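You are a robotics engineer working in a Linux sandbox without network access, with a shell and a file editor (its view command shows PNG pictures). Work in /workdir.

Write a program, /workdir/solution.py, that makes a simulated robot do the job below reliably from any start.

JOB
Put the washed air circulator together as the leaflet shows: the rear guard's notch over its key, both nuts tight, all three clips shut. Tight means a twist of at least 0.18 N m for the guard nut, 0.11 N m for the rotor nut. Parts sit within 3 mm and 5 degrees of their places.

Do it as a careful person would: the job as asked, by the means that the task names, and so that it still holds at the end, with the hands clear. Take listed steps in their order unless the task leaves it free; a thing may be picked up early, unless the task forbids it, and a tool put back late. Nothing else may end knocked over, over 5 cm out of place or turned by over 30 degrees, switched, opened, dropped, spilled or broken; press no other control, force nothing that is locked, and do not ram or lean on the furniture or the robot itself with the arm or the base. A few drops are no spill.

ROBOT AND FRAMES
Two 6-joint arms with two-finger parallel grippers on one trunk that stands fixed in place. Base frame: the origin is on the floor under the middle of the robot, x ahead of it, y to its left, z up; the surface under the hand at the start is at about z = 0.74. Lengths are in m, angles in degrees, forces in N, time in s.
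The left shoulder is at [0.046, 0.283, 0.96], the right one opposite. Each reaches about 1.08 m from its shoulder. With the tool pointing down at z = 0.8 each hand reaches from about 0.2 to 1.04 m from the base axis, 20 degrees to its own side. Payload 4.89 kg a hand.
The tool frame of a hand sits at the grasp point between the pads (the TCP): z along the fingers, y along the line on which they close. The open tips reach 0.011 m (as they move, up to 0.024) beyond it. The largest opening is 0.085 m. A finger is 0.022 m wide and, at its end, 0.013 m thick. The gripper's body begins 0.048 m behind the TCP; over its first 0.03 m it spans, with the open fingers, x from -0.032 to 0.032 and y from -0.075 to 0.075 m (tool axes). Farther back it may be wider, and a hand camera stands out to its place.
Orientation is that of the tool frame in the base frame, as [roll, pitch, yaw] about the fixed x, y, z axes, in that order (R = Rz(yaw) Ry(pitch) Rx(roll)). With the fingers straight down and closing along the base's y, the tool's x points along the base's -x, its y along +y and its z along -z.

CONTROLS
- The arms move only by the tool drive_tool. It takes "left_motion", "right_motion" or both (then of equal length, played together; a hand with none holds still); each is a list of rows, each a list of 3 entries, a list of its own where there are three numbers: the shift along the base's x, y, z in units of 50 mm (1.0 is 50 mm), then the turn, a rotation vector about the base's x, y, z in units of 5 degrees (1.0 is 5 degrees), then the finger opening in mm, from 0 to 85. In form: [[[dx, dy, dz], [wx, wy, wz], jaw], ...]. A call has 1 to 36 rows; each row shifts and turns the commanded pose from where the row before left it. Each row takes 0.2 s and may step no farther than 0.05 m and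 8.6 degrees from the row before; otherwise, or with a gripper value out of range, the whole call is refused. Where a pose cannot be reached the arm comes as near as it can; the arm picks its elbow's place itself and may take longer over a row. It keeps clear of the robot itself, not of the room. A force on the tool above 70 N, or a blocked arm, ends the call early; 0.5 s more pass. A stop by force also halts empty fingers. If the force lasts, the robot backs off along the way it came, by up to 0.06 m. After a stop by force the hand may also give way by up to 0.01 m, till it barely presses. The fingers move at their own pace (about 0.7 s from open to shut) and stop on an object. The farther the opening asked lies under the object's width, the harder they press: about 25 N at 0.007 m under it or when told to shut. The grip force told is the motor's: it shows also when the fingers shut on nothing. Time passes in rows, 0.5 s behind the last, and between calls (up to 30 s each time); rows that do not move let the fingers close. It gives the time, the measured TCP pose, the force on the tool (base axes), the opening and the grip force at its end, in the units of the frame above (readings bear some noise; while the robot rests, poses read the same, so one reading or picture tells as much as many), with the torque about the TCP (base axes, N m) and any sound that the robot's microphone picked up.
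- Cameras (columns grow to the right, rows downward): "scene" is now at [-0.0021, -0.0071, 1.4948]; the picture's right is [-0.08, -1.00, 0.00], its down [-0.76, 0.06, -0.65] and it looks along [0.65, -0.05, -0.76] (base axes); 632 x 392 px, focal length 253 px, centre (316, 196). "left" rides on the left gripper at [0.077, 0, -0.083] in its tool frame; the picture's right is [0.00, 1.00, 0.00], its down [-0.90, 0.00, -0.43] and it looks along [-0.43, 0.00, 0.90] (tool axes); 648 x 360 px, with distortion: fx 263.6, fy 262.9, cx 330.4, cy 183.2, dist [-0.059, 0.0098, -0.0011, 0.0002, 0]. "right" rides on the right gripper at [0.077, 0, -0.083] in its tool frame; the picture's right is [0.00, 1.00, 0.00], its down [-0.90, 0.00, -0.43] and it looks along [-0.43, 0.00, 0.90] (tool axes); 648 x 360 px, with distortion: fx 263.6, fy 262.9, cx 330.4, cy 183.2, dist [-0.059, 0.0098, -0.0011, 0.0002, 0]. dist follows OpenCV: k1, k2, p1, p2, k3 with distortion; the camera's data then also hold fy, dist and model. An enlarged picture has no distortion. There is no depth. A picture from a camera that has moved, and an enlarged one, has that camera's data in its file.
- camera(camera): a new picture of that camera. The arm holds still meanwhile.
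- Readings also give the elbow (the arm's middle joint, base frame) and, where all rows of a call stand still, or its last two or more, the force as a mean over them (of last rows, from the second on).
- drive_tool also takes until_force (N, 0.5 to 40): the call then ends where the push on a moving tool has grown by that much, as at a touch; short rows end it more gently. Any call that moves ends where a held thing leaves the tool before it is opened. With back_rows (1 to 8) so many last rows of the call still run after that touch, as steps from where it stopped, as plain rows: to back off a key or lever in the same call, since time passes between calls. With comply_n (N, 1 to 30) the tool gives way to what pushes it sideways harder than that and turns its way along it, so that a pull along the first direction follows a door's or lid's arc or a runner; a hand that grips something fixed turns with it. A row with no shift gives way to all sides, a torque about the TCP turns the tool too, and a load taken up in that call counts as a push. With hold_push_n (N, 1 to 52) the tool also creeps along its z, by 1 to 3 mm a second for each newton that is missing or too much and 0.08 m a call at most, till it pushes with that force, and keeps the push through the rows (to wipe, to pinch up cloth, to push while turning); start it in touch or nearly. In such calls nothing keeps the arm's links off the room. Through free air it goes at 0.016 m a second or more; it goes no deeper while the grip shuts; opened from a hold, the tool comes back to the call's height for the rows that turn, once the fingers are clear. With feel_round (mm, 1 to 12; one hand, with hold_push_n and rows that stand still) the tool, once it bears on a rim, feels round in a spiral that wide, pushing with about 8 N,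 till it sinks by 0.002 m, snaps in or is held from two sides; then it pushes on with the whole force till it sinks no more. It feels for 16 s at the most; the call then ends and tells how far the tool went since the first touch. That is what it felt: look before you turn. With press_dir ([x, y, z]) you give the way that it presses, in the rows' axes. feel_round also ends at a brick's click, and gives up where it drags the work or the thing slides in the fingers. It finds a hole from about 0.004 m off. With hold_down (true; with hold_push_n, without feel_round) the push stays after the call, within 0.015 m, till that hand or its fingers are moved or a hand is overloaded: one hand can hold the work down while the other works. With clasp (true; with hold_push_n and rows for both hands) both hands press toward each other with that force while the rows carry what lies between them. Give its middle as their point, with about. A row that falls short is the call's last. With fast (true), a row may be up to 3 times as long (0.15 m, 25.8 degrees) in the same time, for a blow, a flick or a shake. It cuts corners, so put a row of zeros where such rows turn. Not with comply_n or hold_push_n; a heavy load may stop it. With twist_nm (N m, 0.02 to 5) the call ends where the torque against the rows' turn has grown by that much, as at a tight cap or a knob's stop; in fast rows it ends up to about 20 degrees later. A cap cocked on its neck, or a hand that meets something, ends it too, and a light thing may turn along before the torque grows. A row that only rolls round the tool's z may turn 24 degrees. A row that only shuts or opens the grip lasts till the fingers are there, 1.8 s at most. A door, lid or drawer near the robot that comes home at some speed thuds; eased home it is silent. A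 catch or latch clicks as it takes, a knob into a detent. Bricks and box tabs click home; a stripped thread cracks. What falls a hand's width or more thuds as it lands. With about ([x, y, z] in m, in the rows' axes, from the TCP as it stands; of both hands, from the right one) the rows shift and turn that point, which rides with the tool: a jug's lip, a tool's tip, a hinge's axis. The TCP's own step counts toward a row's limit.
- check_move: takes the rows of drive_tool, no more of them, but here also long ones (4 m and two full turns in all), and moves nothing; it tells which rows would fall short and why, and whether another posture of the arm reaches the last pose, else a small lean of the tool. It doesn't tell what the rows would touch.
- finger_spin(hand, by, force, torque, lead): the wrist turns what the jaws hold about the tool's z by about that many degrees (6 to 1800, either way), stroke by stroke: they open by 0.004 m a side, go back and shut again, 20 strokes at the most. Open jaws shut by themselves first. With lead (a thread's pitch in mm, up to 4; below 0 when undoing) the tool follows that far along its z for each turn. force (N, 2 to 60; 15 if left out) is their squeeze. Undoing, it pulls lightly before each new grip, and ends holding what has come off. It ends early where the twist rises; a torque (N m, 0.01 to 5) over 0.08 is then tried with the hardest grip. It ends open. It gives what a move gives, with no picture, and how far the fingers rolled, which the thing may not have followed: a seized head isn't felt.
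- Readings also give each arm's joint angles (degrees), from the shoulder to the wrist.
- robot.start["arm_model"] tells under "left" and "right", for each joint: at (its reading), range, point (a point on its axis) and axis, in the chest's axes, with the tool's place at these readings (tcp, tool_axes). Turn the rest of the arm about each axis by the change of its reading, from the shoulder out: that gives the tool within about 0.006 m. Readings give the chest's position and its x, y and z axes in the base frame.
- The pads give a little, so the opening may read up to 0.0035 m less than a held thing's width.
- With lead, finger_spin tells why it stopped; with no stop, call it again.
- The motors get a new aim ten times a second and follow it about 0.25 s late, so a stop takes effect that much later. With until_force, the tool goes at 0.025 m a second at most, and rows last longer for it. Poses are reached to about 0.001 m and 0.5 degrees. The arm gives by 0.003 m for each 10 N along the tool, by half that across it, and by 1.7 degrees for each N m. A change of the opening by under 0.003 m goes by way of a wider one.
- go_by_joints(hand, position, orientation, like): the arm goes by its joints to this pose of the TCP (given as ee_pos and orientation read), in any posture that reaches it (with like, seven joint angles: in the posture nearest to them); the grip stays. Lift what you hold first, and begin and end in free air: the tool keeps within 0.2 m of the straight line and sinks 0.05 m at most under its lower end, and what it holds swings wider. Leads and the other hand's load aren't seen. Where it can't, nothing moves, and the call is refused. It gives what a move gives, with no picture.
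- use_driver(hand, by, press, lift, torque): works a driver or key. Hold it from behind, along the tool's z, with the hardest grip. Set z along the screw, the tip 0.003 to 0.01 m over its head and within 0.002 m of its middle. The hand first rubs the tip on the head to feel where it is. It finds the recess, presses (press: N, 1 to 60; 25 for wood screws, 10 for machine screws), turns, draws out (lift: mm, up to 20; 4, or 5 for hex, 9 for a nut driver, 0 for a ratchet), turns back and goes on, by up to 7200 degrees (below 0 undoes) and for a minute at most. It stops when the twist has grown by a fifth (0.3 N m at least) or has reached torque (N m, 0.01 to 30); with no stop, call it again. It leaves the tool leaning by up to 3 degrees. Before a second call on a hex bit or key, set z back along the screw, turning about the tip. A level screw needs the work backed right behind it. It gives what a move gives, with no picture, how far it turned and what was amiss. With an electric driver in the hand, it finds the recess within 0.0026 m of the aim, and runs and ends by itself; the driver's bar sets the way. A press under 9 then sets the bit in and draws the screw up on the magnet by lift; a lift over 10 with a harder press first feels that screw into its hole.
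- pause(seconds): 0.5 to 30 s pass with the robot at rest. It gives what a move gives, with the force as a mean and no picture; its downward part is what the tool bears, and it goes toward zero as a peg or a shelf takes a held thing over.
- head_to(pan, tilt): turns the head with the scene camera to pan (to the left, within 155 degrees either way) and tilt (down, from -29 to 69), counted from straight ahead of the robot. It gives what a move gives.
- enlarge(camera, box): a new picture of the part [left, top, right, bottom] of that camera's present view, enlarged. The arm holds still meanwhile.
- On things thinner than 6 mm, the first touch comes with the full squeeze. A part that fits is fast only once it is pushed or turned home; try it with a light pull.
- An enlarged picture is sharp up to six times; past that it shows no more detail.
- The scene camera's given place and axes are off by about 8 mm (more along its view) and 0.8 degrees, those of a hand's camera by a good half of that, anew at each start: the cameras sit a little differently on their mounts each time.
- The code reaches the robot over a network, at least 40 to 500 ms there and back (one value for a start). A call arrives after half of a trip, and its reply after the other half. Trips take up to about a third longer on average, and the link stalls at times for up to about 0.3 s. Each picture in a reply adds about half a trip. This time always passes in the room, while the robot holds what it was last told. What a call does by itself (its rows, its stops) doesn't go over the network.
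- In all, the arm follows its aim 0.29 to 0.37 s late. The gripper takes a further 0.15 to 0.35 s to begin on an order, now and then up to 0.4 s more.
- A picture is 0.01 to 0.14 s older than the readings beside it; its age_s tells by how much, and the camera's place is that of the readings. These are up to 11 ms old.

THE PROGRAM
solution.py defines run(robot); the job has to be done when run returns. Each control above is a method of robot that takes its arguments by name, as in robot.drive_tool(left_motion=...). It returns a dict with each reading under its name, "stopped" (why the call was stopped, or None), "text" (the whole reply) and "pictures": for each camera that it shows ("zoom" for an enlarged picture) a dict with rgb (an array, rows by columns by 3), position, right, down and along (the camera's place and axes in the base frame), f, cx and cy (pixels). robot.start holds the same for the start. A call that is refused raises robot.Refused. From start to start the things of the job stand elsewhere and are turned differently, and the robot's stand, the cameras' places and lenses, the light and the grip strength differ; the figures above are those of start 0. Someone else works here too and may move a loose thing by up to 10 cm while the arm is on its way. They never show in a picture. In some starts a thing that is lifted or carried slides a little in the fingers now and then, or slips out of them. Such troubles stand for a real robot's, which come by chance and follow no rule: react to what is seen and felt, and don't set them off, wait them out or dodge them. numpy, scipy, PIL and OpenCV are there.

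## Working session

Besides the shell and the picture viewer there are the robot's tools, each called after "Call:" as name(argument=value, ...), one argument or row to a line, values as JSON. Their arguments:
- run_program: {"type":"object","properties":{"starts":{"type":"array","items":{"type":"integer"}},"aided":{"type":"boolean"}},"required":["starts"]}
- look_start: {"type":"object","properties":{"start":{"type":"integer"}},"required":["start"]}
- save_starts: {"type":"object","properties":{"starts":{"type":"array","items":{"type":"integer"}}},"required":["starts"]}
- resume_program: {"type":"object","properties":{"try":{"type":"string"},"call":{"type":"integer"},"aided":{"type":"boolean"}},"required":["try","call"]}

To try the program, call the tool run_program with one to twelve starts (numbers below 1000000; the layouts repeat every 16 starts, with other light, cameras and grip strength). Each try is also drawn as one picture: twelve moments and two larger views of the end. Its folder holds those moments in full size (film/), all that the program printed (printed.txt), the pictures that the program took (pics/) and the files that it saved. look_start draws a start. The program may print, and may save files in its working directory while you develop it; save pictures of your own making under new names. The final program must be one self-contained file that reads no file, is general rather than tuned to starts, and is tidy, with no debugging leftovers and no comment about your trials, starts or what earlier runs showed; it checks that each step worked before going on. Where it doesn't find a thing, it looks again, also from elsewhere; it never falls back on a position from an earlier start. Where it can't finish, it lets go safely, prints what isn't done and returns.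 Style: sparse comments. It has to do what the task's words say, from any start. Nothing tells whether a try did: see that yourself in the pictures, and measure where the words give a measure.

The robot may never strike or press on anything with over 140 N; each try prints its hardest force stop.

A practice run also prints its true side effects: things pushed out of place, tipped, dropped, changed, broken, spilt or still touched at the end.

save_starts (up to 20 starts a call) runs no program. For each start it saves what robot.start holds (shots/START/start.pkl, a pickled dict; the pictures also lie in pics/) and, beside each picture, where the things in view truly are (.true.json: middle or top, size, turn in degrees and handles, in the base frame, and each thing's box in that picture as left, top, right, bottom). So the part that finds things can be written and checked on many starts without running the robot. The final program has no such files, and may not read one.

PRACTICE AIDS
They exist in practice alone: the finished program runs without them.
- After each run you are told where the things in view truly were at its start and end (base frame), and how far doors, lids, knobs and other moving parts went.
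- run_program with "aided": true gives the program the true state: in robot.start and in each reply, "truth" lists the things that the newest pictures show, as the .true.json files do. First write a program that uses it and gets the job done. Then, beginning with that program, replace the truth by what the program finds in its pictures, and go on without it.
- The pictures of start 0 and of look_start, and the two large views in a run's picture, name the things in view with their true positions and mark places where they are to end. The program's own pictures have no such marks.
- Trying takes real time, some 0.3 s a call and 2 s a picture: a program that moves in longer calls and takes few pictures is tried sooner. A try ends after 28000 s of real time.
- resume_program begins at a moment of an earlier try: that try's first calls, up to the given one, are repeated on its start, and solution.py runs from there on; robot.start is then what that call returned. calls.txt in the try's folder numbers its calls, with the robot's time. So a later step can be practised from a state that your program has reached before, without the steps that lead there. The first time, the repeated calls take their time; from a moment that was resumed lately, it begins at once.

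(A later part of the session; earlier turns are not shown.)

Call:
run_program(
  starts=[1600,1617,1634,1651,1668,1685,1702,1719,1736,1753,1770,1787],
)

```text
start 1600: the program ran to its end; ended at 832 s after 246 calls; force stops 0; side effects: none; picture: runs/066_start1600/film.png
truly, at the start (base frame, m): circulator motor middle [0.736, -0.174, 0.824], turned -160.0 degrees; rear wire guard middle [0.466, -0.124, 0.761], turned -14.0 degrees; rotor middle [0.948, 0.027, 0.754], turned 51.0 degrees; front wire guard middle [1.011, -0.184, 0.769], turned 89.0 degrees; guard nut middle [0.807, 0.096, 0.748], turned -70.0 degrees; rotor nut middle [0.786, 0.001, 0.751], turned 145.0 degrees; lower guard clip middle [0.437, -0.237, 0.777], turned to -0.0 degrees (shut 90.0, open 0.0); right guard clip middle [0.567, -0.104, 0.777], turned to -0.0 degrees (shut 90.0, open 0.0); leaflet middle [0.795, 0.26, 0.873], turned 0.0 degrees; left guard clip middle [0.386, -0.058, 0.777], turned to -0.0 degrees (shut 90.0, open 0.0)
truly, at the end (base frame, m): circulator motor middle [0.735, -0.173, 0.824], turned -162.0 degrees; rear wire guard middle [0.737, -0.182, 0.866], turned -162.0 degrees; rotor middle [0.737, -0.169, 0.882], turned 15.0 degrees; front wire guard middle [0.734, -0.173, 0.91], turned 68.0 degrees; guard nut middle [0.735, -0.173, 0.856], turned -107.0 degrees; rotor nut middle [0.735, -0.173, 0.907], turned -131.0 degrees; right guard clip middle [0.671, -0.243, 0.892], turned to 90.0 degrees (shut 90.0, open 0.0)
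truly, parts that move: lower guard clip turns from 90 (shut) to 0 (open) degrees: -0 at the start, -0 to 90 on the way, 90 at the end; right guard clip turns from 90 (shut) to 0 (open) degrees: -0 at the start, -0 to 90 on the way, 90 at the end; left guard clip turns from 90 (shut) to 0 (open) degrees: -0 at the start, -0 to 90 on the way, 90 at the end
The guard nut is tightened to 0.36 N m.
The rotor nut is tightened to 0.26 N m.
The air circulator is assembled.

start 1617: the program ran to its end; ended at 887 s after 289 calls; force stops 0; side effects: none; picture: runs/066_start1617/film.png
truly, at the start (base frame, m): circulator motor middle [0.746, 0.141, 0.824], turned 127.0 degrees; rear wire guard middle [0.898, 0.36, 0.761], turned -93.0 degrees; rotor middle [0.929, -0.164, 0.754], turned -90.0 degrees; front wire guard middle [0.73, -0.098, 0.769], turned -17.0 degrees; guard nut middle [0.914, 0.08, 0.748], turned 2.0 degrees; rotor nut middle [0.926, -0.061, 0.751], turned -78.0 degrees
truly, at the end (base frame, m): circulator motor middle [0.749, 0.146, 0.824], turned 123.0 degrees; rear wire guard middle [0.74, 0.142, 0.866], turned 123.0 degrees; rotor middle [0.753, 0.144, 0.882], turned -75.0 degrees; front wire guard middle [0.749, 0.148, 0.91], turned -1.0 degrees; guard nut middle [0.749, 0.146, 0.856], turned 42.0 degrees; rotor nut middle [0.749, 0.146, 0.907], turned -88.0 degrees; right guard clip middle [0.664, 0.189, 0.892], turned to 89.9 degrees (shut 90.0, open 0.0)
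truly, parts that move: lower guard clip turns from 90 (shut) to 0 (open) degrees: -0 at the start, -0 to 90 on the way, 90 at the end; right guard clip turns from 90 (shut) to 0 (open) degrees: -0 at the start, -0 to 90 on the way, 89.9 at the end; left guard clip turns from 90 (shut) to 0 (open) degrees: -0 at the start, -0 to 90 on the way, 89.9 at the end
The guard nut is tightened to 0.38 N m.
The rotor nut is tightened to 0.23 N m.
The air circulator is assembled.

start 1634: the program ran to its end; ended at 856 s after 273 calls; force stops 0; side effects: none; picture: runs/066_start1634/film.png
truly, at the start (base frame, m): circulator motor middle [0.781, 0.055, 0.824], turned -20.0 degrees; rear wire guard middle [0.767, 0.403, 0.761], turned -7.0 degrees; rotor middle [0.974, -0.214, 0.754], turned -163.0 degrees; front wire guard middle [0.757, -0.236, 0.769], turned 92.0 degrees; guard nut middle [0.957, 0.166, 0.748], turned 4.0 degrees; rotor nut middle [0.905, -0.085, 0.751], turned 135.0 degrees; lower guard clip middle [0.753, 0.287, 0.777], turned to -0.0 degrees (shut 90.0, open 0.0)
truly, at the end (base frame, m): circulator motor middle [0.78, 0.055, 0.824], turned -22.0 degrees; rear wire guard middle [0.783, 0.063, 0.866], turned -22.0 degrees; rotor middle [0.779, 0.049, 0.882], turned -154.0 degrees; front wire guard middle [0.779, 0.054, 0.91], turned 112.0 degrees; guard nut middle [0.78, 0.055, 0.856], turned 6.0 degrees; rotor nut middle [0.78, 0.055, 0.907], turned 155.0 degrees
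truly, parts that move: lower guard clip turns from 90 (shut) to 0 (open) degrees: -0 at the start, -0 to 90 on the way, 90 at the end; right guard clip turns from 90 (shut) to 0 (open) degrees: -0 at the start, -0 to 90 on the way, 90 at the end; left guard clip turns from 90 (shut) to 0 (open) degrees: -0 at the start, -0 to 90 on the way, 90 at the end
The guard nut is tightened to 0.37 N m.
The rotor nut is tightened to 0.37 N m.
The air circulator is assembled.

start 1651: the program ran to its end; ended at 956 s after 299 calls; force stops 0; side effects: none; picture: runs/066_start1651/film.png
truly, at the start (base frame, m): circulator motor middle [0.687, 0.079, 0.824], turned 90.0 degrees; rear wire guard middle [0.757, 0.38, 0.761], turned 93.0 degrees; rotor middle [0.981, -0.214, 0.754], turned 169.0 degrees; front wire guard middle [0.711, -0.22, 0.769], turned -151.0 degrees; guard nut middle [0.998, 0.23, 0.748], turned -65.0 degrees; rotor nut middle [0.878, 0.025, 0.751], turned 46.0 degrees; left guard clip middle [0.718, 0.285, 0.777], turned to -0.0 degrees (shut 90.0, open 0.0); right guard clip middle [0.707, 0.471, 0.777], turned to -0.0 degrees (shut 90.0, open 0.0)
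truly, at the end (base frame, m): circulator motor middle [0.688, 0.081, 0.824], turned 90.0 degrees; rear wire guard middle [0.679, 0.081, 0.866], turned 89.0 degrees; rotor middle [0.686, 0.076, 0.882], turned -164.0 degrees; front wire guard middle [0.689, 0.081, 0.91], turned -131.0 degrees; guard nut middle [0.688, 0.081, 0.856], turned -93.0 degrees; rotor nut middle [0.688, 0.081, 0.907], turned 18.0 degrees; right guard clip middle [0.642, 0.164, 0.892], turned to 90.0 degrees (shut 90.0, open 0.0)
truly, parts that move: left guard clip turns from 90 (shut) to 0 (open) degrees: -0 at the start, -0 to 90 on the way, 90 at the end; right guard clip turns from 90 (shut) to 0 (open) degrees: -0 at the start, -0 to 90 on the way, 90 at the end; lower guard clip turns from 90 (shut) to 0 (open) degrees: -0 at the start, -0 to 90 on the way, 90 at the end
The guard nut is tightened to 0.44 N m.
The rotor nut is tightened to 0.25 N m.
The air circulator is assembled.

start 1668: the program ran to its end; ended at 1034 s after 336 calls; force stops 0; side effects: none; picture: runs/066_start1668/film.png
truly, at the start (base frame, m): circulator motor middle [0.77, 0.205, 0.824], turned -90.0 degrees; rear wire guard middle [0.787, 0.487, 0.761], turned -158.0 degrees; rotor middle [0.943, -0.097, 0.754], turned 113.0 degrees; front wire guard middle [0.712, -0.111, 0.769], turned 2.0 degrees; guard nut middle [0.65, 0.216, 0.748], turned 31.0 degrees; rotor nut middle [0.878, 0.244, 0.751], turned 89.0 degrees; right guard clip middle [0.716, 0.412, 0.777], turned to -0.0 degrees (shut 90.0, open 0.0); lower guard clip middle [0.743, 0.596, 0.777], turned to -0.0 degrees (shut 90.0, open 0.0); left guard clip middle [0.89, 0.481, 0.777], turned to -0.0 degrees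 (shut 90.0, open 0.0)
truly, at the end (base frame, m): circulator motor middle [0.77, 0.205, 0.824], turned -94.0 degrees; rear wire guard middle [0.78, 0.205, 0.866], turned -94.0 degrees; rotor middle [0.765, 0.205, 0.882], turned 123.0 degrees; front wire guard middle [0.771, 0.205, 0.91], turned 26.0 degrees; guard nut middle [0.77, 0.205, 0.856], turned 1.0 degrees; rotor nut middle [0.77, 0.205, 0.907], turned -161.0 degrees; lower guard clip middle [0.675, 0.211, 0.892], turned to 90.0 degrees (shut 90.0, open 0.0)
truly, parts that move: right guard clip turns from 90 (shut) to 0 (open) degrees: -0 at the start, -0 to 90 on the way, 90 at the end; lower guard clip turns from 90 (shut) to 0 (open) degrees: -0 at the start, -0 to 90 on the way, 90 at the end; left guard clip turns from 90 (shut) to 0 (open) degrees: -0 at the start, -0 to 90 on the way, 90 at the end
The guard nut is tightened to 0.36 N m.
The rotor nut is tightened to 0.27 N m.
The air circulator is assembled.

start 1685: the program ran to its end; ended at 837 s after 267 calls; force stops 0; side effects: none; picture: runs/066_start1685/film.png
truly, at the start (base frame, m): circulator motor middle [0.804, -0.256, 0.824], turned -99.0 degrees; rear wire guard middle [0.52, -0.171, 0.761], turned -4.0 degrees; rotor middle [0.945, -0.054, 0.754], turned 79.0 degrees; front wire guard middle [1.008, -0.251, 0.769], turned -91.0 degrees; guard nut middle [0.676, -0.174, 0.748], turned -77.0 degrees; rotor nut middle [0.744, -0.045, 0.751], turned 4.0 degrees; lower guard clip middle [0.512, -0.288, 0.777], turned to -0.0 degrees (shut 90.0, open 0.0); right guard clip middle [0.616, -0.134, 0.777], turned to -0.0 degrees (shut 90.0, open 0.0); left guard clip middle [0.43, -0.121, 0.777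], turned to -0.0 degrees (shut 90.0, open 0.0); leaflet middle [0.916, 0.156, 0.873], turned 1.0 degrees
truly, at the end (base frame, m): circulator motor middle [0.805, -0.256, 0.824], turned -101.0 degrees; rear wire guard middle [0.813, -0.259, 0.866], turned -101.0 degrees; rotor middle [0.799, -0.255, 0.882], turned 118.0 degrees; front wire guard middle [0.805, -0.257, 0.91], turned -137.0 degrees; guard nut middle [0.805, -0.256, 0.856], turned -118.0 degrees; rotor nut middle [0.805, -0.256, 0.907], turned -12.0 degrees; lower guard clip middle [0.711, -0.239, 0.892], turned to 90.0 degrees (shut 90.0, open 0.0)
truly, parts that move: lower guard clip turns from 90 (shut) to 0 (open) degrees: -0 at the start, -0 to 90 on the way, 90 at the end; right guard clip turns from 90 (shut) to 0 (open) degrees: -0 at the start, -0 to 90 on the way, 90 at the end; left guard clip turns from 90 (shut) to 0 (open) degrees: -0 at the start, -0 to 90 on the way, 90 at the end
The guard nut is tightened to 0.36 N m.
The rotor nut is tightened to 0.23 N m.
The air circulator is assembled.

start 1702: the program ran to its end; ended at 1055 s after 346 calls; force stops 0; side effects: none; picture: runs/066_start1702/film.png
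truly, at the start (base frame, m): circulator motor middle [0.798, -0.046, 0.824], turned -18.0 degrees; rear wire guard middle [0.55, -0.11, 0.761], turned 99.0 degrees; rotor middle [1.079, 0.137, 0.754], turned -105.0 degrees; front wire guard middle [1.028, -0.118, 0.769], turned -174.0 degrees; guard nut middle [0.665, 0.109, 0.748], turned -53.0 degrees; rotor nut middle [0.814, 0.129, 0.751], turned -154.0 degrees; left guard clip middle [0.52, -0.208, 0.777], turned to -0.0 degrees (shut 90.0, open 0.0); right guard clip middle [0.492, -0.024, 0.777], turned to -0.0 degrees (shut 90.0, open 0.0); lower guard clip middle [0.666, -0.092, 0.777], turned to -0.0 degrees (shut 90.0, open 0.0); leaflet middle [0.759, 0.288, 0.873], turned -1.0 degrees
truly, at the end (base frame, m): circulator motor middle [0.798, -0.047, 0.824], turned -19.0 degrees; rear wire guard middle [0.8, -0.038, 0.866], turned -19.0 degrees; rotor middle [0.802, -0.049, 0.882], turned -70.0 degrees; front wire guard middle [0.799, -0.047, 0.91], turned -179.0 degrees; guard nut middle [0.798, -0.047, 0.856], turned -26.0 degrees; rotor nut middle [0.798, -0.047, 0.907], turned -123.0 degrees
truly, parts that move: left guard clip turns from 90 (shut) to 0 (open) degrees: -0 at the start, -0 to 90 on the way, 90 at the end; right guard clip turns from 90 (shut) to 0 (open) degrees: -0 at the start, -0 to 90 on the way, 90 at the end; lower guard clip turns from 90 (shut) to 0 (open) degrees: -0 at the start, -0 to 90 on the way, 90 at the end
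The guard nut is tightened to 0.36 N m.
The rotor nut is tightened to 0.30 N m.
The air circulator is assembled.

start 1719: the program ran to its end; ended at 959 s after 290 calls; force stops 0; side effects: none; picture: runs/066_start1719/film.png
truly, at the start (base frame, m): circulator motor middle [0.763, 0.126, 0.824], turned 26.0 degrees; rear wire guard middle [0.811, 0.419, 0.761], turned -135.0 degrees; rotor middle [0.945, -0.172, 0.754], turned 10.0 degrees; front wire guard middle [0.724, -0.188, 0.769], turned -29.0 degrees; guard nut middle [0.927, 0.154, 0.748], turned -119.0 degrees; rotor nut middle [0.979, 0.08, 0.751], turned -121.0 degrees; right guard clip middle [0.777, 0.321, 0.777], turned to -0.0 degrees (shut 90.0, open 0.0); lower guard clip middle [0.728, 0.501, 0.777], turned to -0.0 degrees (shut 90.0, open 0.0)
truly, at the end (base frame, m): circulator motor middle [0.763, 0.126, 0.824], turned 24.0 degrees; rear wire guard middle [0.759, 0.134, 0.866], turned 23.0 degrees; rotor middle [0.763, 0.13, 0.882], turned 30.0 degrees; front wire guard middle [0.763, 0.124, 0.91], turned -4.0 degrees; guard nut middle [0.763, 0.126, 0.856], turned 3.0 degrees; rotor nut middle [0.763, 0.126, 0.907], turned -82.0 degrees
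truly, parts that move: right guard clip turns from 90 (shut) to 0 (open) degrees: -0 at the start, -0 to 90 on the way, 90 at the end; lower guard clip turns from 90 (shut) to 0 (open) degrees: -0 at the start, -0 to 90 on the way, 90 at the end; left guard clip turns from 90 (shut) to 0 (open) degrees: -0 at the start, -0 to 90 on the way, 90 at the end
The guard nut is tightened to 0.40 N m.
The rotor nut is tightened to 0.16 N m.
The air circulator is assembled.

start 1736: the program ran to its end; ended at 965 s after 310 calls; force stops 0; side effects: none; picture: runs/066_start1736/film.png
truly, at the start (base frame, m): circulator motor middle [0.792, 0.212, 0.824], turned -65.0 degrees; rear wire guard middle [0.787, 0.462, 0.761], turned -5.0 degrees; rotor middle [0.952, -0.194, 0.754], turned -95.0 degrees; front wire guard middle [0.721, -0.219, 0.769], turned 178.0 degrees; guard nut middle [0.812, 0.039, 0.748], turned -34.0 degrees; rotor nut middle [0.928, 0.21, 0.751], turned 70.0 degrees; left guard clip middle [0.699, 0.515, 0.777], turned to -0.0 degrees (shut 90.0, open 0.0); lower guard clip middle [0.776, 0.345, 0.777], turned to -0.0 degrees (shut 90.0, open 0.0)
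truly, at the end (base frame, m): circulator motor middle [0.792, 0.213, 0.824], turned -69.0 degrees; rear wire guard middle [0.801, 0.217, 0.866], turned -69.0 degrees; rotor middle [0.796, 0.212, 0.882], turned -67.0 degrees; front wire guard middle [0.792, 0.213, 0.91], turned -155.0 degrees; guard nut middle [0.792, 0.213, 0.856], turned -123.0 degrees; rotor nut middle [0.792, 0.213, 0.907], turned -147.0 degrees
truly, parts that move: left guard clip turns from 90 (shut) to 0 (open) degrees: -0 at the start, -0 to 90 on the way, 90 at the end; lower guard clip turns from 90 (shut) to 0 (open) degrees: -0 at the start, -0 to 90 on the way, 89.9 at the end; right guard clip turns from 90 (shut) to 0 (open) degrees: -0 at the start, -0 to 90 on the way, 90 at the end
The guard nut is tightened to 0.37 N m.
The rotor nut is tightened to 0.29 N m.
The air circulator is assembled.

start 1753: the program ran to its end; ended at 932 s after 287 calls; force stops 0; side effects: none; picture: runs/066_start1753/film.png
truly, at the start (base frame, m): circulator motor middle [0.761, 0.176, 0.824], turned 119.0 degrees; rear wire guard middle [0.764, 0.517, 0.761], turned -106.0 degrees; rotor middle [0.957, -0.137, 0.754], turned -164.0 degrees; front wire guard middle [0.739, -0.077, 0.769], turned -101.0 degrees; guard nut middle [0.929, 0.198, 0.748], turned -57.0 degrees; rotor nut middle [0.868, 0.337, 0.751], turned 116.0 degrees; right guard clip middle [0.78, 0.415, 0.777], turned to -0.0 degrees (shut 90.0, open 0.0); lower guard clip middle [0.652, 0.55, 0.777], turned to -0.0 degrees (shut 90.0, open 0.0)
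truly, at the end (base frame, m): circulator motor middle [0.763, 0.175, 0.824], turned 119.0 degrees; rear wire guard middle [0.755, 0.171, 0.866], turned 120.0 degrees; rotor middle [0.763, 0.171, 0.882], turned -143.0 degrees; front wire guard middle [0.763, 0.177, 0.91], turned -84.0 degrees; guard nut middle [0.763, 0.175, 0.856], turned -179.0 degrees; rotor nut middle [0.763, 0.175, 0.907], turned 97.0 degrees; right guard clip middle [0.681, 0.223, 0.892], turned to 90.0 degrees (shut 90.0, open 0.0)
truly, parts that move: right guard clip turns from 90 (shut) to 0 (open) degrees: -0 at the start, -0 to 90 on the way, 90 at the end; lower guard clip turns from 90 (shut) to 0 (open) degrees: -0 at the start, -0 to 90 on the way, 90 at the end; left guard clip turns from 90 (shut) to 0 (open) degrees: -0 at the start, -0 to 90 on the way, 90 at the end
Looking again, because the fingers did not close on the guard nut.
The guard nut is tightened to 0.40 N m.
The rotor nut is tightened to 0.25 N m.
The air circulator is assembled.

start 1770: the program ran to its end; ended at 1103 s after 356 calls; force stops 0; side effects: none; picture: runs/066_start1770/film.png
truly, at the start (base frame, m): circulator motor middle [0.771, -0.07, 0.824], turned 155.0 degrees; rear wire guard middle [0.486, -0.211, 0.761], turned 179.0 degrees; rotor middle [0.967, -0.023, 0.754], turned 2.0 degrees; front wire guard middle [1.061, -0.227, 0.769], turned 11.0 degrees; guard nut middle [0.679, -0.329, 0.748], turned 81.0 degrees; rotor nut middle [0.614, 0.019, 0.751], turned -23.0 degrees; left guard clip middle [0.578, -0.256, 0.777], turned to -0.0 degrees (shut 90.0, open 0.0); leaflet middle [0.788, 0.163, 0.873], turned 1.0 degrees; lower guard clip middle [0.487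, -0.094, 0.777], turned to -0.0 degrees (shut 90.0, open 0.0); right guard clip middle [0.392, -0.254, 0.777], turned to -0.0 degrees (shut 90.0, open 0.0)
truly, at the end (base frame, m): circulator motor middle [0.772, -0.07, 0.824], turned 155.0 degrees; rear wire guard middle [0.767, -0.078, 0.866], turned 154.0 degrees; rotor middle [0.776, -0.068, 0.882], turned -24.0 degrees; front wire guard middle [0.771, -0.068, 0.91], turned 27.0 degrees; guard nut middle [0.772, -0.07, 0.856], turned 82.0 degrees; rotor nut middle [0.772, -0.07, 0.907], turned 6.0 degrees
truly, parts that move: left guard clip turns from 90 (shut) to 0 (open) degrees: -0 at the start, -0 to 90 on the way, 90 at the end; lower guard clip turns from 90 (shut) to 0 (open) degrees: -0 at the start, -0 to 90 on the way, 90 at the end; right guard clip turns from 90 (shut) to 0 (open) degrees: -0 at the start, -0 to 90 on the way, 90 at the end
The guard nut is tightened to 0.53 N m.
The rotor nut is tightened to 0.27 N m.
The air circulator is assembled.

start 1787: the program ran to its end; ended at 901 s after 272 calls; force stops 0; side effects: none; picture: runs/066_start1787/film.png
truly, at the start (base frame, m): circulator motor middle [0.729, 0.132, 0.824], turned 0.0 degrees; rear wire guard middle [0.779, 0.416, 0.761], turned -121.0 degrees; rotor middle [0.98, -0.2, 0.754], turned 94.0 degrees; front wire guard middle [0.731, -0.136, 0.769], turned 19.0 degrees; guard nut middle [0.904, 0.089, 0.748], turned 16.0 degrees; lower guard clip middle [0.678, 0.476, 0.777], turned to -0.0 degrees (shut 90.0, open 0.0); right guard clip middle [0.769, 0.313, 0.777], turned to -0.0 degrees (shut 90.0, open 0.0); left guard clip middle [0.865, 0.473, 0.777], turned to -0.0 degrees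 (shut 90.0, open 0.0)
truly, at the end (base frame, m): circulator motor middle [0.729, 0.132, 0.824], turned -1.0 degrees; rear wire guard middle [0.729, 0.14, 0.866], turned -1.0 degrees; rotor middle [0.723, 0.132, 0.882], turned 121.0 degrees; front wire guard middle [0.729, 0.13, 0.91], turned 37.0 degrees; guard nut middle [0.729, 0.132, 0.856], turned -145.0 degrees; rotor nut middle [0.729, 0.132, 0.907], turned 106.0 degrees; left guard clip middle [0.647, 0.179, 0.892], turned to 90.0 degrees (shut 90.0, open 0.0)
truly, parts that move: lower guard clip turns from 90 (shut) to 0 (open) degrees: -0 at the start, -0 to 90 on the way, 90 at the end; right guard clip turns from 90 (shut) to 0 (open) degrees: -0 at the start, -0 to 90 on the way, 90 at the end; left guard clip turns from 90 (shut) to 0 (open) degrees: -0 at the start, -0 to 90 on the way, 90 at the end
The guard nut is tightened to 0.37 N m.
The rotor nut is tightened to 0.25 N m.
The air circulator is assembled.
```

```bash
cd /workdir; ls; wc -l solution.py; cmp solution.py dev/solution_v7.py && echo same; ls runs | tail -15; ls runs/066_start1753
```

```text
build.py
data
dev
dr.sh
fl.sh
lg.sh
mont.py
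pics
runs
shots
solution.py
src
src_v1
src_v2
src_v3
src_v4
src_v5
src_v6
src_v7
start0
sum.sh
1947 solution.py
same
065_start221
065_start222
066_start1600
066_start1617
066_start1634
066_start1651
066_start1668
066_start1685
066_start1702
066_start1719
066_start1736
066_start1753
066_start1770
066_start1787
tmp
calls.txt
film
film.png
pics
printed.txt
solution.py
```

View /workdir/runs/066_start1753/film.png

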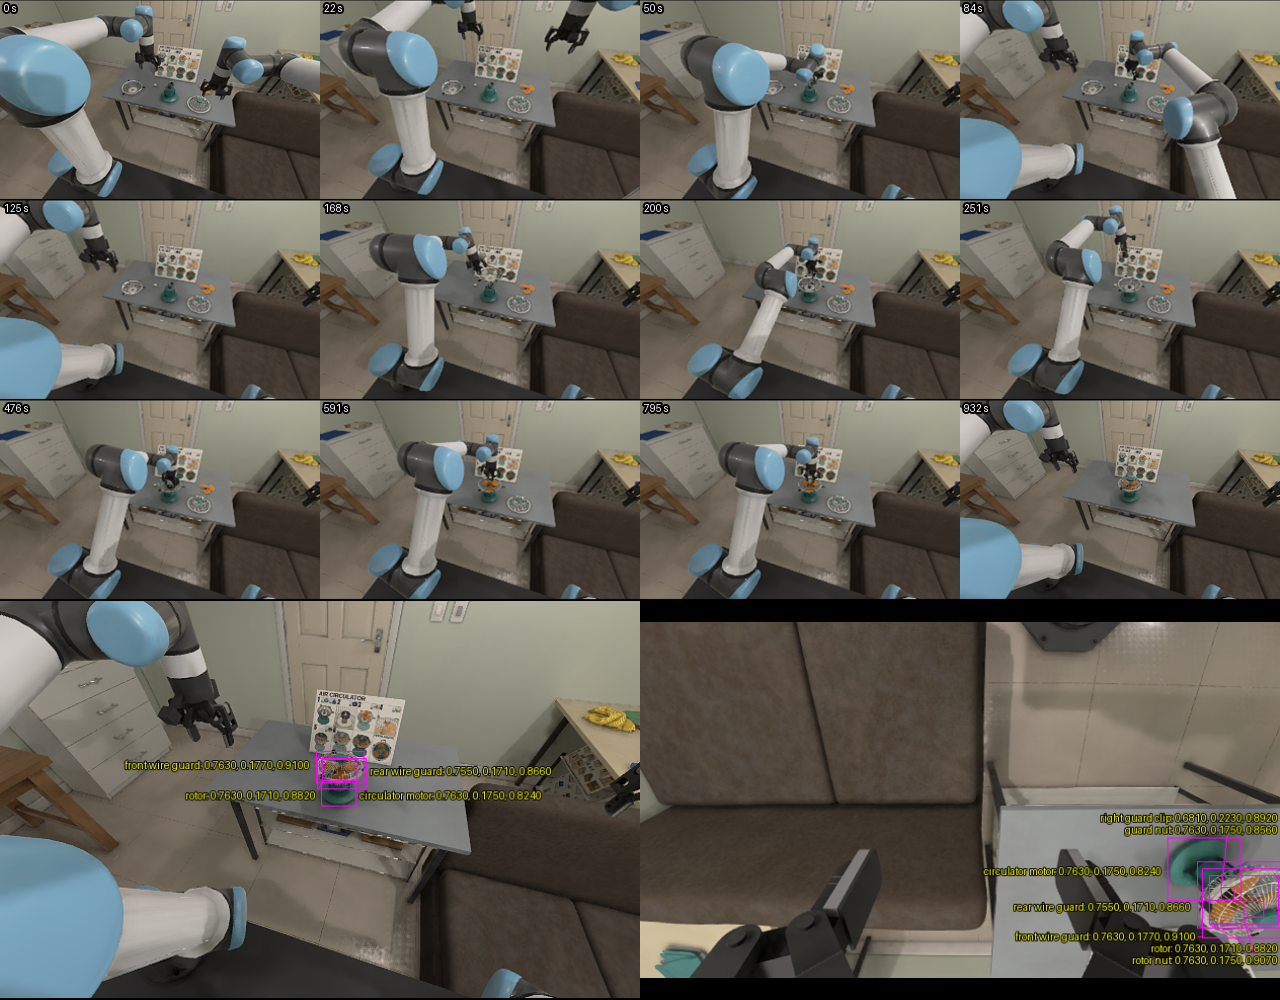

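Call:
run_program(
  starts=[1804,1821,1838,1855,2412,2429,2446,2463,3001,3018,3043,3078],
)

```text
start 1804: the program ran to its end; ended at 871 s after 273 calls; force stops 0; side effects: none; picture: runs/067_start1804/film.png
truly, at the start (base frame, m): circulator motor middle [0.712, 0.175, 0.824], turned 172.0 degrees; rear wire guard middle [0.791, 0.532, 0.761], turned -164.0 degrees; rotor middle [0.95, -0.091, 0.754], turned -147.0 degrees; front wire guard middle [0.734, -0.035, 0.769], turned -86.0 degrees; guard nut middle [0.858, 0.265, 0.748], turned 80.0 degrees; rotor nut middle [0.774, 0.296, 0.751], turned -144.0 degrees; right guard clip middle [0.713, 0.463, 0.777], turned to -0.0 degrees (shut 90.0, open 0.0); left guard clip middle [0.892, 0.515, 0.777], turned to -0.0 degrees (shut 90.0, open 0.0)
truly, at the end (base frame, m): circulator motor middle [0.711, 0.176, 0.824], turned 170.0 degrees; rear wire guard middle [0.709, 0.166, 0.866], turned 171.0 degrees; rotor middle [0.713, 0.171, 0.882], turned -128.0 degrees; front wire guard middle [0.711, 0.176, 0.91], turned -66.0 degrees; guard nut middle [0.711, 0.176, 0.856], turned 171.0 degrees; rotor nut middle [0.711, 0.176, 0.907], turned -17.0 degrees; lower guard clip middle [0.726, 0.269, 0.892], turned to 90.0 degrees (shut 90.0, open 0.0); right guard clip middle [0.622, 0.142, 0.892], turned to 90.0 degrees (shut 90.0, open 0.0)
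truly, parts that move: right guard clip turns from 90 (shut) to 0 (open) degrees: -0 at the start, -0 to 90 on the way, 90 at the end; left guard clip turns from 90 (shut) to 0 (open) degrees: -0 at the start, -0 to 90 on the way, 90 at the end; lower guard clip turns from 90 (shut) to 0 (open) degrees: -0 at the start, -0 to 90 on the way, 90 at the end
The guard nut is tightened to 0.44 N m.
The rotor nut is tightened to 0.40 N m.
The air circulator is assembled.

start 1821: the program ran to its end; ended at 883 s after 276 calls; force stops 0; side effects: none; picture: runs/067_start1821/film.png
truly, at the start (base frame, m): circulator motor middle [0.699, -0.208, 0.824], turned -157.0 degrees; rear wire guard middle [0.433, -0.172, 0.761], turned 10.0 degrees; rotor middle [0.968, -0.016, 0.754], turned -102.0 degrees; front wire guard middle [1.05, -0.246, 0.769], turned -25.0 degrees; guard nut middle [0.559, 0.014, 0.748], turned 97.0 degrees; rotor nut middle [0.676, -0.047, 0.751], turned 167.0 degrees; lower guard clip middle [0.454, -0.287, 0.777], turned to -0.0 degrees (shut 90.0, open 0.0); right guard clip middle [0.517, -0.112, 0.777], turned to -0.0 degrees (shut 90.0, open 0.0); leaflet middle [0.824, 0.202, 0.873], turned -3.0 degrees; left guard clip middle [0.334, -0.144, 0.777], turned to -0.0 degrees (shut 90.0, open 0.0)
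truly, at the end (base frame, m): circulator motor middle [0.7, -0.204, 0.824], turned -155.0 degrees; rear wire guard middle [0.703, -0.212, 0.866], turned -156.0 degrees; rotor middle [0.702, -0.208, 0.882], turned -126.0 degrees; front wire guard middle [0.7, -0.202, 0.91], turned -30.0 degrees; guard nut middle [0.7, -0.204, 0.856], turned 56.0 degrees; rotor nut middle [0.7, -0.204, 0.907], turned -124.0 degrees; right guard clip middle [0.644, -0.28, 0.892], turned to 90.0 degrees (shut 90.0, open 0.0)
truly, parts that move: lower guard clip turns from 90 (shut) to 0 (open) degrees: -0 at the start, -0 to 90 on the way, 90 at the end; right guard clip turns from 90 (shut) to 0 (open) degrees: -0 at the start, -0 to 90 on the way, 90 at the end; left guard clip turns from 90 (shut) to 0 (open) degrees: -0 at the start, -0 to 90 on the way, 90 at the end
The guard nut is tightened to 0.42 N m.
The rotor nut is tightened to 0.25 N m.
Looking again, because the front guard did not lift.
The air circulator is assembled.

start 1838: the program ran to its end; ended at 979 s after 326 calls; force stops 0; side effects: none; picture: runs/067_start1838/film.png
truly, at the start (base frame, m): circulator motor middle [0.81, -0.214, 0.824], turned 162.0 degrees; rear wire guard middle [0.515, -0.176, 0.761], turned -78.0 degrees; rotor middle [0.991, 0.002, 0.754], turned 82.0 degrees; front wire guard middle [1.075, -0.21, 0.769], turned 106.0 degrees; guard nut middle [0.701, -0.06, 0.748], turned 38.0 degrees; rotor nut middle [0.594, -0.022, 0.751], turned 151.0 degrees; right guard clip middle [0.579, -0.258, 0.777], turned to -0.0 degrees (shut 90.0, open 0.0); left guard clip middle [0.538, -0.076, 0.777], turned to -0.0 degrees (shut 90.0, open 0.0); leaflet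 middle [0.786, 0.216, 0.873], turned 1.0 degrees; lower guard clip middle [0.401, -0.202, 0.777], turned to -0.0 degrees (shut 90.0, open 0.0)
truly, at the end (base frame, m): circulator motor middle [0.809, -0.214, 0.824], turned 160.0 degrees; rear wire guard middle [0.805, -0.223, 0.866], turned 160.0 degrees; rotor middle [0.804, -0.213, 0.882], turned 115.0 degrees; front wire guard middle [0.808, -0.214, 0.91], turned 96.0 degrees; guard nut middle [0.809, -0.214, 0.856], turned 21.0 degrees; rotor nut middle [0.809, -0.214, 0.907], turned 137.0 degrees
truly, parts that move: right guard clip turns from 90 (shut) to 0 (open) degrees: -0 at the start, -0 to 90 on the way, 90 at the end; left guard clip turns from 90 (shut) to 0 (open) degrees: -0 at the start, -0 to 90 on the way, 90 at the end; lower guard clip turns from 90 (shut) to 0 (open) degrees: -0 at the start, -0 to 90 on the way, 90 at the end
The guard nut is tightened to 0.37 N m.
The rotor nut is tightened to 0.22 N m.
The air circulator is assembled.

start 1855: the program ran to its end; ended at 1841 s after 652 calls; force stops 0; side effects: none; picture: runs/067_start1855/film.png
truly, at the start (base frame, m): circulator motor middle [0.807, 0.105, 0.824], turned 135.0 degrees; rear wire guard middle [0.777, 0.407, 0.761], turned 46.0 degrees; rotor middle [0.928, -0.152, 0.754], turned -174.0 degrees; front wire guard middle [0.725, -0.176, 0.769], turned 78.0 degrees; guard nut middle [0.96, 0.067, 0.748], turned 140.0 degrees; rotor nut middle [0.984, 0.147, 0.751], turned -40.0 degrees; left guard clip middle [0.68, 0.37, 0.777], turned to -0.0 degrees (shut 90.0, open 0.0); lower guard clip middle [0.861, 0.326, 0.777], turned to -0.0 degrees (shut 90.0, open 0.0); right guard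 clip middle [0.809, 0.505, 0.777], turned to -0.0 degrees (shut 90.0, open 0.0)
truly, at the end (base frame, m): circulator motor middle [0.806, 0.105, 0.824], turned 130.0 degrees; rear wire guard middle [0.799, 0.1, 0.866], turned 129.0 degrees; rotor middle [0.805, 0.101, 0.882], turned -151.0 degrees; front wire guard middle [0.754, -0.098, 0.769], turned -75.0 degrees; guard nut middle [0.806, 0.105, 0.856], turned 178.0 degrees; rotor nut middle [0.806, 0.105, 0.907], turned -27.0 degrees
truly, parts that move: left guard clip turns from 90 (shut) to 0 (open) degrees: -0 at the start, -0 to 17.9 on the way, 0.4 at the end; lower guard clip turns from 90 (shut) to 0 (open) degrees: -0 at the start, -0 to -0 on the way, 0 at the end; right guard clip turns from 90 (shut) to 0 (open) degrees: -0 at the start, -0 to -0 on the way, 0 at the end
Looking again, because the left arm was stopped: stopped in row 14 (left hand): the held thing left the tool; the commanded pose is now the measured one.
The guard nut is tightened to 0.47 N m.
The rotor nut is tightened to 0.28 N m.
Looking again, because the fingers did not close on the front guard.
Looking again, because the left arm was stopped: stopped in row 10 (left hand): the held thing left the tool; the commanded pose is now the measured one.
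Looking again, because the front guard was not found.
Looking again, because the front guard was not found.
Looking again, because the front guard was not found.
Looking again, because the front guard was not found.
Stopped, because the front guard was not found. Not done: front guard on, clips shut.

start 2412: the program ran to its end; ended at 904 s after 331 calls; force stops 0; side effects: none; picture: runs/067_start2412/film.png
truly, at the start (base frame, m): circulator motor middle [0.712, 0.175, 0.824], turned 172.0 degrees; rear wire guard middle [0.791, 0.532, 0.761], turned -164.0 degrees; rotor middle [0.95, -0.091, 0.754], turned -147.0 degrees; front wire guard middle [0.734, -0.035, 0.769], turned -86.0 degrees; guard nut middle [0.858, 0.265, 0.748], turned 80.0 degrees; rotor nut middle [0.774, 0.296, 0.751], turned -144.0 degrees; right guard clip middle [0.713, 0.463, 0.777], turned to -0.0 degrees (shut 90.0, open 0.0)
truly, at the end (base frame, m): circulator motor middle [0.712, 0.175, 0.824], turned 170.0 degrees; rear wire guard middle [0.71, 0.166, 0.866], turned 170.0 degrees; rotor middle [0.714, 0.17, 0.882], turned -125.0 degrees; front wire guard middle [0.713, 0.175, 0.91], turned -68.0 degrees; guard nut middle [0.712, 0.175, 0.856], turned 173.0 degrees; rotor nut middle [0.712, 0.175, 0.907], turned -34.0 degrees; lower guard clip middle [0.728, 0.269, 0.892], turned to 90.0 degrees (shut 90.0, open 0.0); right guard clip middle [0.623, 0.142, 0.892], turned to 90.0 degrees (shut 90.0, open 0.0)
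truly, parts that move: right guard clip turns from 90 (shut) to 0 (open) degrees: -0 at the start, -0 to 90 on the way, 90 at the end; left guard clip turns from 90 (shut) to 0 (open) degrees: -0 at the start, -0 to 90 on the way, 90 at the end; lower guard clip turns from 90 (shut) to 0 (open) degrees: -0 at the start, -0 to 90 on the way, 90 at the end
The guard nut is tightened to 0.41 N m.
The rotor nut is tightened to 0.19 N m.
The air circulator is assembled.

start 2429: the program ran to its end; ended at 895 s after 314 calls; force stops 0; side effects: none; picture: runs/067_start2429/film.png
truly, at the start (base frame, m): circulator motor middle [0.699, -0.208, 0.824], turned -157.0 degrees; rear wire guard middle [0.434, -0.172, 0.761], turned 10.0 degrees; rotor middle [0.968, -0.016, 0.754], turned -102.0 degrees; front wire guard middle [1.05, -0.245, 0.769], turned -25.0 degrees; guard nut middle [0.559, 0.014, 0.748], turned 97.0 degrees; rotor nut middle [0.676, -0.047, 0.751], turned 167.0 degrees; lower guard clip middle [0.454, -0.287, 0.777], turned to -0.0 degrees (shut 90.0, open 0.0); right guard clip middle [0.518, -0.112, 0.777], turned to -0.0 degrees (shut 90.0, open 0.0); leaflet middle [0.824, 0.203, 0.873], turned -3.0 degrees
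truly, at the end (base frame, m): circulator motor middle [0.7, -0.201, 0.824], turned -153.0 degrees; rear wire guard middle [0.703, -0.21, 0.866], turned -153.0 degrees; rotor middle [0.701, -0.206, 0.882], turned -125.0 degrees; front wire guard middle [0.7, -0.201, 0.91], turned -21.0 degrees; guard nut middle [0.7, -0.201, 0.856], turned 64.0 degrees; rotor nut middle [0.7, -0.201, 0.907], turned -118.0 degrees; right guard clip middle [0.647, -0.28, 0.892], turned to 90.0 degrees (shut 90.0, open 0.0)
truly, parts that move: lower guard clip turns from 90 (shut) to 0 (open) degrees: -0 at the start, -0 to 90 on the way, 90 at the end; right guard clip turns from 90 (shut) to 0 (open) degrees: -0 at the start, -0 to 90 on the way, 90 at the end; left guard clip turns from 90 (shut) to 0 (open) degrees: -0 at the start, -0 to 90 on the way, 90 at the end
The guard nut is tightened to 0.43 N m.
The rotor nut is tightened to 0.23 N m.
Looking again, because the front guard did not lift.
The air circulator is assembled.

start 2446: the program ran to its end; ended at 1244 s after 415 calls; force stops 0; side effects: none; picture: runs/067_start2446/film.png
truly, at the start (base frame, m): circulator motor middle [0.81, -0.214, 0.824], turned 162.0 degrees; rear wire guard middle [0.515, -0.176, 0.761], turned -78.0 degrees; rotor middle [0.991, 0.002, 0.754], turned 82.0 degrees; front wire guard middle [1.075, -0.209, 0.769], turned 106.0 degrees; guard nut middle [0.701, -0.06, 0.748], turned 38.0 degrees; rotor nut middle [0.594, -0.022, 0.751], turned 151.0 degrees; right guard clip middle [0.579, -0.258, 0.777], turned to -0.0 degrees (shut 90.0, open 0.0); leaflet middle [0.786, 0.216, 0.873], turned 1.0 degrees; lower guard clip middle [0.401, -0.201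, 0.777], turned to -0.0 degrees (shut 90.0, open 0.0); left guard clip middle [0.539, -0.076, 0.777], turned to -0.0 degrees (shut 90.0, open 0.0)
truly, at the end (base frame, m): circulator motor middle [0.81, -0.211, 0.824], turned 156.0 degrees; rear wire guard middle [0.805, -0.22, 0.866], turned 156.0 degrees; rotor middle [0.805, -0.21, 0.882], turned 113.0 degrees; front wire guard middle [0.809, -0.211, 0.91], turned -168.0 degrees; guard nut middle [0.81, -0.211, 0.856], turned 20.0 degrees; rotor nut middle [0.81, -0.211, 0.907], turned -171.0 degrees
truly, parts that move: right guard clip turns from 90 (shut) to 0 (open) degrees: -0 at the start, -0 to 90 on the way, 90 at the end; lower guard clip turns from 90 (shut) to 0 (open) degrees: -0 at the start, -0 to 90 on the way, 90 at the end; left guard clip turns from 90 (shut) to 0 (open) degrees: -0 at the start, -0 to 90 on the way, 90 at the end
The guard nut is tightened to 0.42 N m.
Looking again, because the rotor has left the fingers.
Looking again, because the right arm was stopped: stopped in row 14 (right hand): the held thing left the tool; the commanded pose is now the measured one.
The rotor nut is tightened to 0.26 N m.
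The air circulator is assembled.

start 2463: the program ran to its end; ended at 976 s after 324 calls; force stops 0; side effects: none; picture: runs/067_start2463/film.png
truly, at the start (base frame, m): circulator motor middle [0.807, 0.105, 0.824], turned 135.0 degrees; rear wire guard middle [0.777, 0.407, 0.761], turned 46.0 degrees; rotor middle [0.928, -0.152, 0.754], turned -174.0 degrees; front wire guard middle [0.725, -0.176, 0.769], turned 78.0 degrees; guard nut middle [0.96, 0.067, 0.748], turned 140.0 degrees; rotor nut middle [0.984, 0.147, 0.751], turned -40.0 degrees; left guard clip middle [0.68, 0.37, 0.777], turned to -0.0 degrees (shut 90.0, open 0.0)
truly, at the end (base frame, m): circulator motor middle [0.806, 0.106, 0.824], turned 126.0 degrees; rear wire guard middle [0.798, 0.101, 0.866], turned 126.0 degrees; rotor middle [0.806, 0.101, 0.882], turned -156.0 degrees; front wire guard middle [0.806, 0.106, 0.91], turned 103.0 degrees; guard nut middle [0.806, 0.106, 0.856], turned 168.0 degrees; rotor nut middle [0.806, 0.106, 0.907], turned -47.0 degrees
truly, parts that move: left guard clip turns from 90 (shut) to 0 (open) degrees: -0 at the start, -0 to 90 on the way, 90 at the end; lower guard clip turns from 90 (shut) to 0 (open) degrees: -0 at the start, -0 to 90 on the way, 90 at the end; right guard clip turns from 90 (shut) to 0 (open) degrees: -0 at the start, -0 to 90 on the way, 90 at the end
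The guard nut is tightened to 0.39 N m.
Looking again, because the fingers did not close on the rotor nut.
The rotor nut is tightened to 0.34 N m.
The air circulator is assembled.

start 3001: the program ran to its end; ended at 931 s after 294 calls; force stops 0; side effects: none; picture: runs/067_start3001/film.png
truly, at the start (base frame, m): circulator motor middle [0.761, 0.176, 0.824], turned 119.0 degrees; rear wire guard middle [0.764, 0.517, 0.761], turned -106.0 degrees; rotor middle [0.957, -0.137, 0.754], turned -164.0 degrees; front wire guard middle [0.739, -0.077, 0.769], turned -101.0 degrees; guard nut middle [0.929, 0.198, 0.748], turned -57.0 degrees; rotor nut middle [0.868, 0.337, 0.751], turned 116.0 degrees; right guard clip middle [0.78, 0.415, 0.777], turned to -0.0 degrees (shut 90.0, open 0.0); lower guard clip middle [0.652, 0.55, 0.777], turned to -0.0 degrees (shut 90.0, open 0.0); left guard clip middle [0.833, 0.594, 0.777], turned to -0.0 degrees (shut 90.0, open 0.0)
truly, at the end (base frame, m): circulator motor middle [0.763, 0.177, 0.824], turned 119.0 degrees; rear wire guard middle [0.754, 0.172, 0.866], turned 119.0 degrees; rotor middle [0.763, 0.172, 0.882], turned -147.0 degrees; front wire guard middle [0.763, 0.176, 0.91], turned -85.0 degrees; guard nut middle [0.763, 0.177, 0.856], turned 144.0 degrees; rotor nut middle [0.763, 0.177, 0.907], turned 152.0 degrees; right guard clip middle [0.681, 0.226, 0.892], turned to 90.0 degrees (shut 90.0, open 0.0)
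truly, parts that move: right guard clip turns from 90 (shut) to 0 (open) degrees: -0 at the start, -0 to 90 on the way, 90 at the end; lower guard clip turns from 90 (shut) to 0 (open) degrees: -0 at the start, -0 to 90 on the way, 90 at the end; left guard clip turns from 90 (shut) to 0 (open) degrees: -0 at the start, -0 to 90 on the way, 90 at the end
The guard nut is tightened to 0.46 N m.
The rotor nut is tightened to 0.24 N m.
The air circulator is assembled.

start 3018: the program ran to its end; ended at 1017 s after 320 calls; force stops 0; side effects: none; picture: runs/067_start3018/film.png
truly, at the start (base frame, m): circulator motor middle [0.771, -0.07, 0.824], turned 155.0 degrees; rear wire guard middle [0.486, -0.211, 0.761], turned 179.0 degrees; rotor middle [0.967, -0.023, 0.754], turned 2.0 degrees; front wire guard middle [1.061, -0.227, 0.769], turned 11.0 degrees; guard nut middle [0.679, -0.329, 0.748], turned 81.0 degrees; rotor nut middle [0.614, 0.019, 0.751], turned -23.0 degrees; leaflet middle [0.788, 0.163, 0.873], turned 1.0 degrees; lower guard clip middle [0.487, -0.094, 0.777], turned to -0.0 degrees (shut 90.0, open 0.0); left guard clip middle [0.578, -0.256, 0.777], turned to -0.0 degrees (shut 90.0, open 0.0)
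truly, at the end (base frame, m): circulator motor middle [0.771, -0.07, 0.824], turned 153.0 degrees; rear wire guard middle [0.767, -0.077, 0.866], turned 153.0 degrees; rotor middle [0.776, -0.067, 0.882], turned -23.0 degrees; front wire guard middle [0.771, -0.068, 0.91], turned 26.0 degrees; guard nut middle [0.771, -0.07, 0.856], turned 89.0 degrees; rotor nut middle [0.771, -0.07, 0.907], turned 47.0 degrees
truly, parts that move: lower guard clip turns from 90 (shut) to 0 (open) degrees: -0 at the start, -0 to 90 on the way, 90 at the end; left guard clip turns from 90 (shut) to 0 (open) degrees: -0 at the start, -0 to 90 on the way, 90 at the end; right guard clip turns from 90 (shut) to 0 (open) degrees: -0 at the start, -0 to 90 on the way, 90 at the end
Looking again, because the fingers did not close on the guard nut.
The guard nut is tightened to 0.42 N m.
The rotor nut is tightened to 0.25 N m.
The air circulator is assembled.

start 3043: the program ran to its end; ended at 1023 s after 336 calls; force stops 0; side effects: none; picture: runs/067_start3043/film.png
truly, at the start (base frame, m): circulator motor middle [0.687, 0.079, 0.824], turned 90.0 degrees; rear wire guard middle [0.757, 0.38, 0.761], turned 93.0 degrees; rotor middle [0.981, -0.214, 0.754], turned 169.0 degrees; front wire guard middle [0.711, -0.22, 0.769], turned -151.0 degrees; guard nut middle [0.998, 0.23, 0.748], turned -65.0 degrees; rotor nut middle [0.878, 0.025, 0.751], turned 46.0 degrees; left guard clip middle [0.718, 0.285, 0.777], turned to -0.0 degrees (shut 90.0, open 0.0)
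truly, at the end (base frame, m): circulator motor middle [0.686, 0.08, 0.824], turned 88.0 degrees; rear wire guard middle [0.677, 0.081, 0.866], turned 87.0 degrees; rotor middle [0.685, 0.075, 0.882], turned -165.0 degrees; front wire guard middle [0.688, 0.081, 0.91], turned -134.0 degrees; guard nut middle [0.686, 0.08, 0.856], turned -93.0 degrees; rotor nut middle [0.686, 0.08, 0.907], turned 23.0 degrees; right guard clip middle [0.644, 0.165, 0.892], turned to 90.0 degrees (shut 90.0, open 0.0)
truly, parts that move: left guard clip turns from 90 (shut) to 0 (open) degrees: -0 at the start, -0 to 90 on the way, 90 at the end; lower guard clip turns from 90 (shut) to 0 (open) degrees: -0 at the start, -0 to 90 on the way, 90 at the end; right guard clip turns from 90 (shut) to 0 (open) degrees: -0 at the start, -0 to 90 on the way, 90 at the end
The guard nut is tightened to 0.46 N m.
The rotor nut is tightened to 0.21 N m.
Looking again, because the fingers did not close on the front guard.
The air circulator is assembled.

start 3078: the program ran to its end; ended at 1032 s after 348 calls; force stops 0; side effects: none; picture: runs/067_start3078/film.png
truly, at the start (base frame, m): circulator motor middle [0.798, -0.046, 0.824], turned -18.0 degrees; rear wire guard middle [0.55, -0.11, 0.761], turned 99.0 degrees; rotor middle [1.079, 0.137, 0.754], turned -105.0 degrees; front wire guard middle [1.028, -0.118, 0.769], turned -174.0 degrees; guard nut middle [0.665, 0.109, 0.748], turned -53.0 degrees; rotor nut middle [0.814, 0.129, 0.751], turned -154.0 degrees; leaflet middle [0.759, 0.288, 0.873], turned -1.0 degrees; left guard clip middle [0.52, -0.208, 0.777], turned to -0.0 degrees (shut 90.0, open 0.0); lower guard clip middle [0.666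, -0.092, 0.777], turned to -0.0 degrees (shut 90.0, open 0.0); right guard clip middle [0.492, -0.024, 0.777], turned to -0.0 degrees (shut 90.0, open 0.0)
truly, at the end (base frame, m): circulator motor middle [0.797, -0.047, 0.824], turned -21.0 degrees; rear wire guard middle [0.8, -0.037, 0.866], turned -21.0 degrees; rotor middle [0.802, -0.048, 0.882], turned -69.0 degrees; front wire guard middle [0.797, -0.046, 0.91], turned -179.0 degrees; guard nut middle [0.797, -0.047, 0.856], turned -45.0 degrees; rotor nut middle [0.797, -0.047, 0.907], turned -171.0 degrees
truly, parts that move: left guard clip turns from 90 (shut) to 0 (open) degrees: -0 at the start, -0 to 90 on the way, 90 at the end; lower guard clip turns from 90 (shut) to 0 (open) degrees: -0 at the start, -0 to 90 on the way, 90 at the end; right guard clip turns from 90 (shut) to 0 (open) degrees: -0 at the start, -0 to 90 on the way, 90 at the end
The guard nut is tightened to 0.40 N m.
The rotor nut is tightened to 0.22 N m.
The air circulator is assembled.
```

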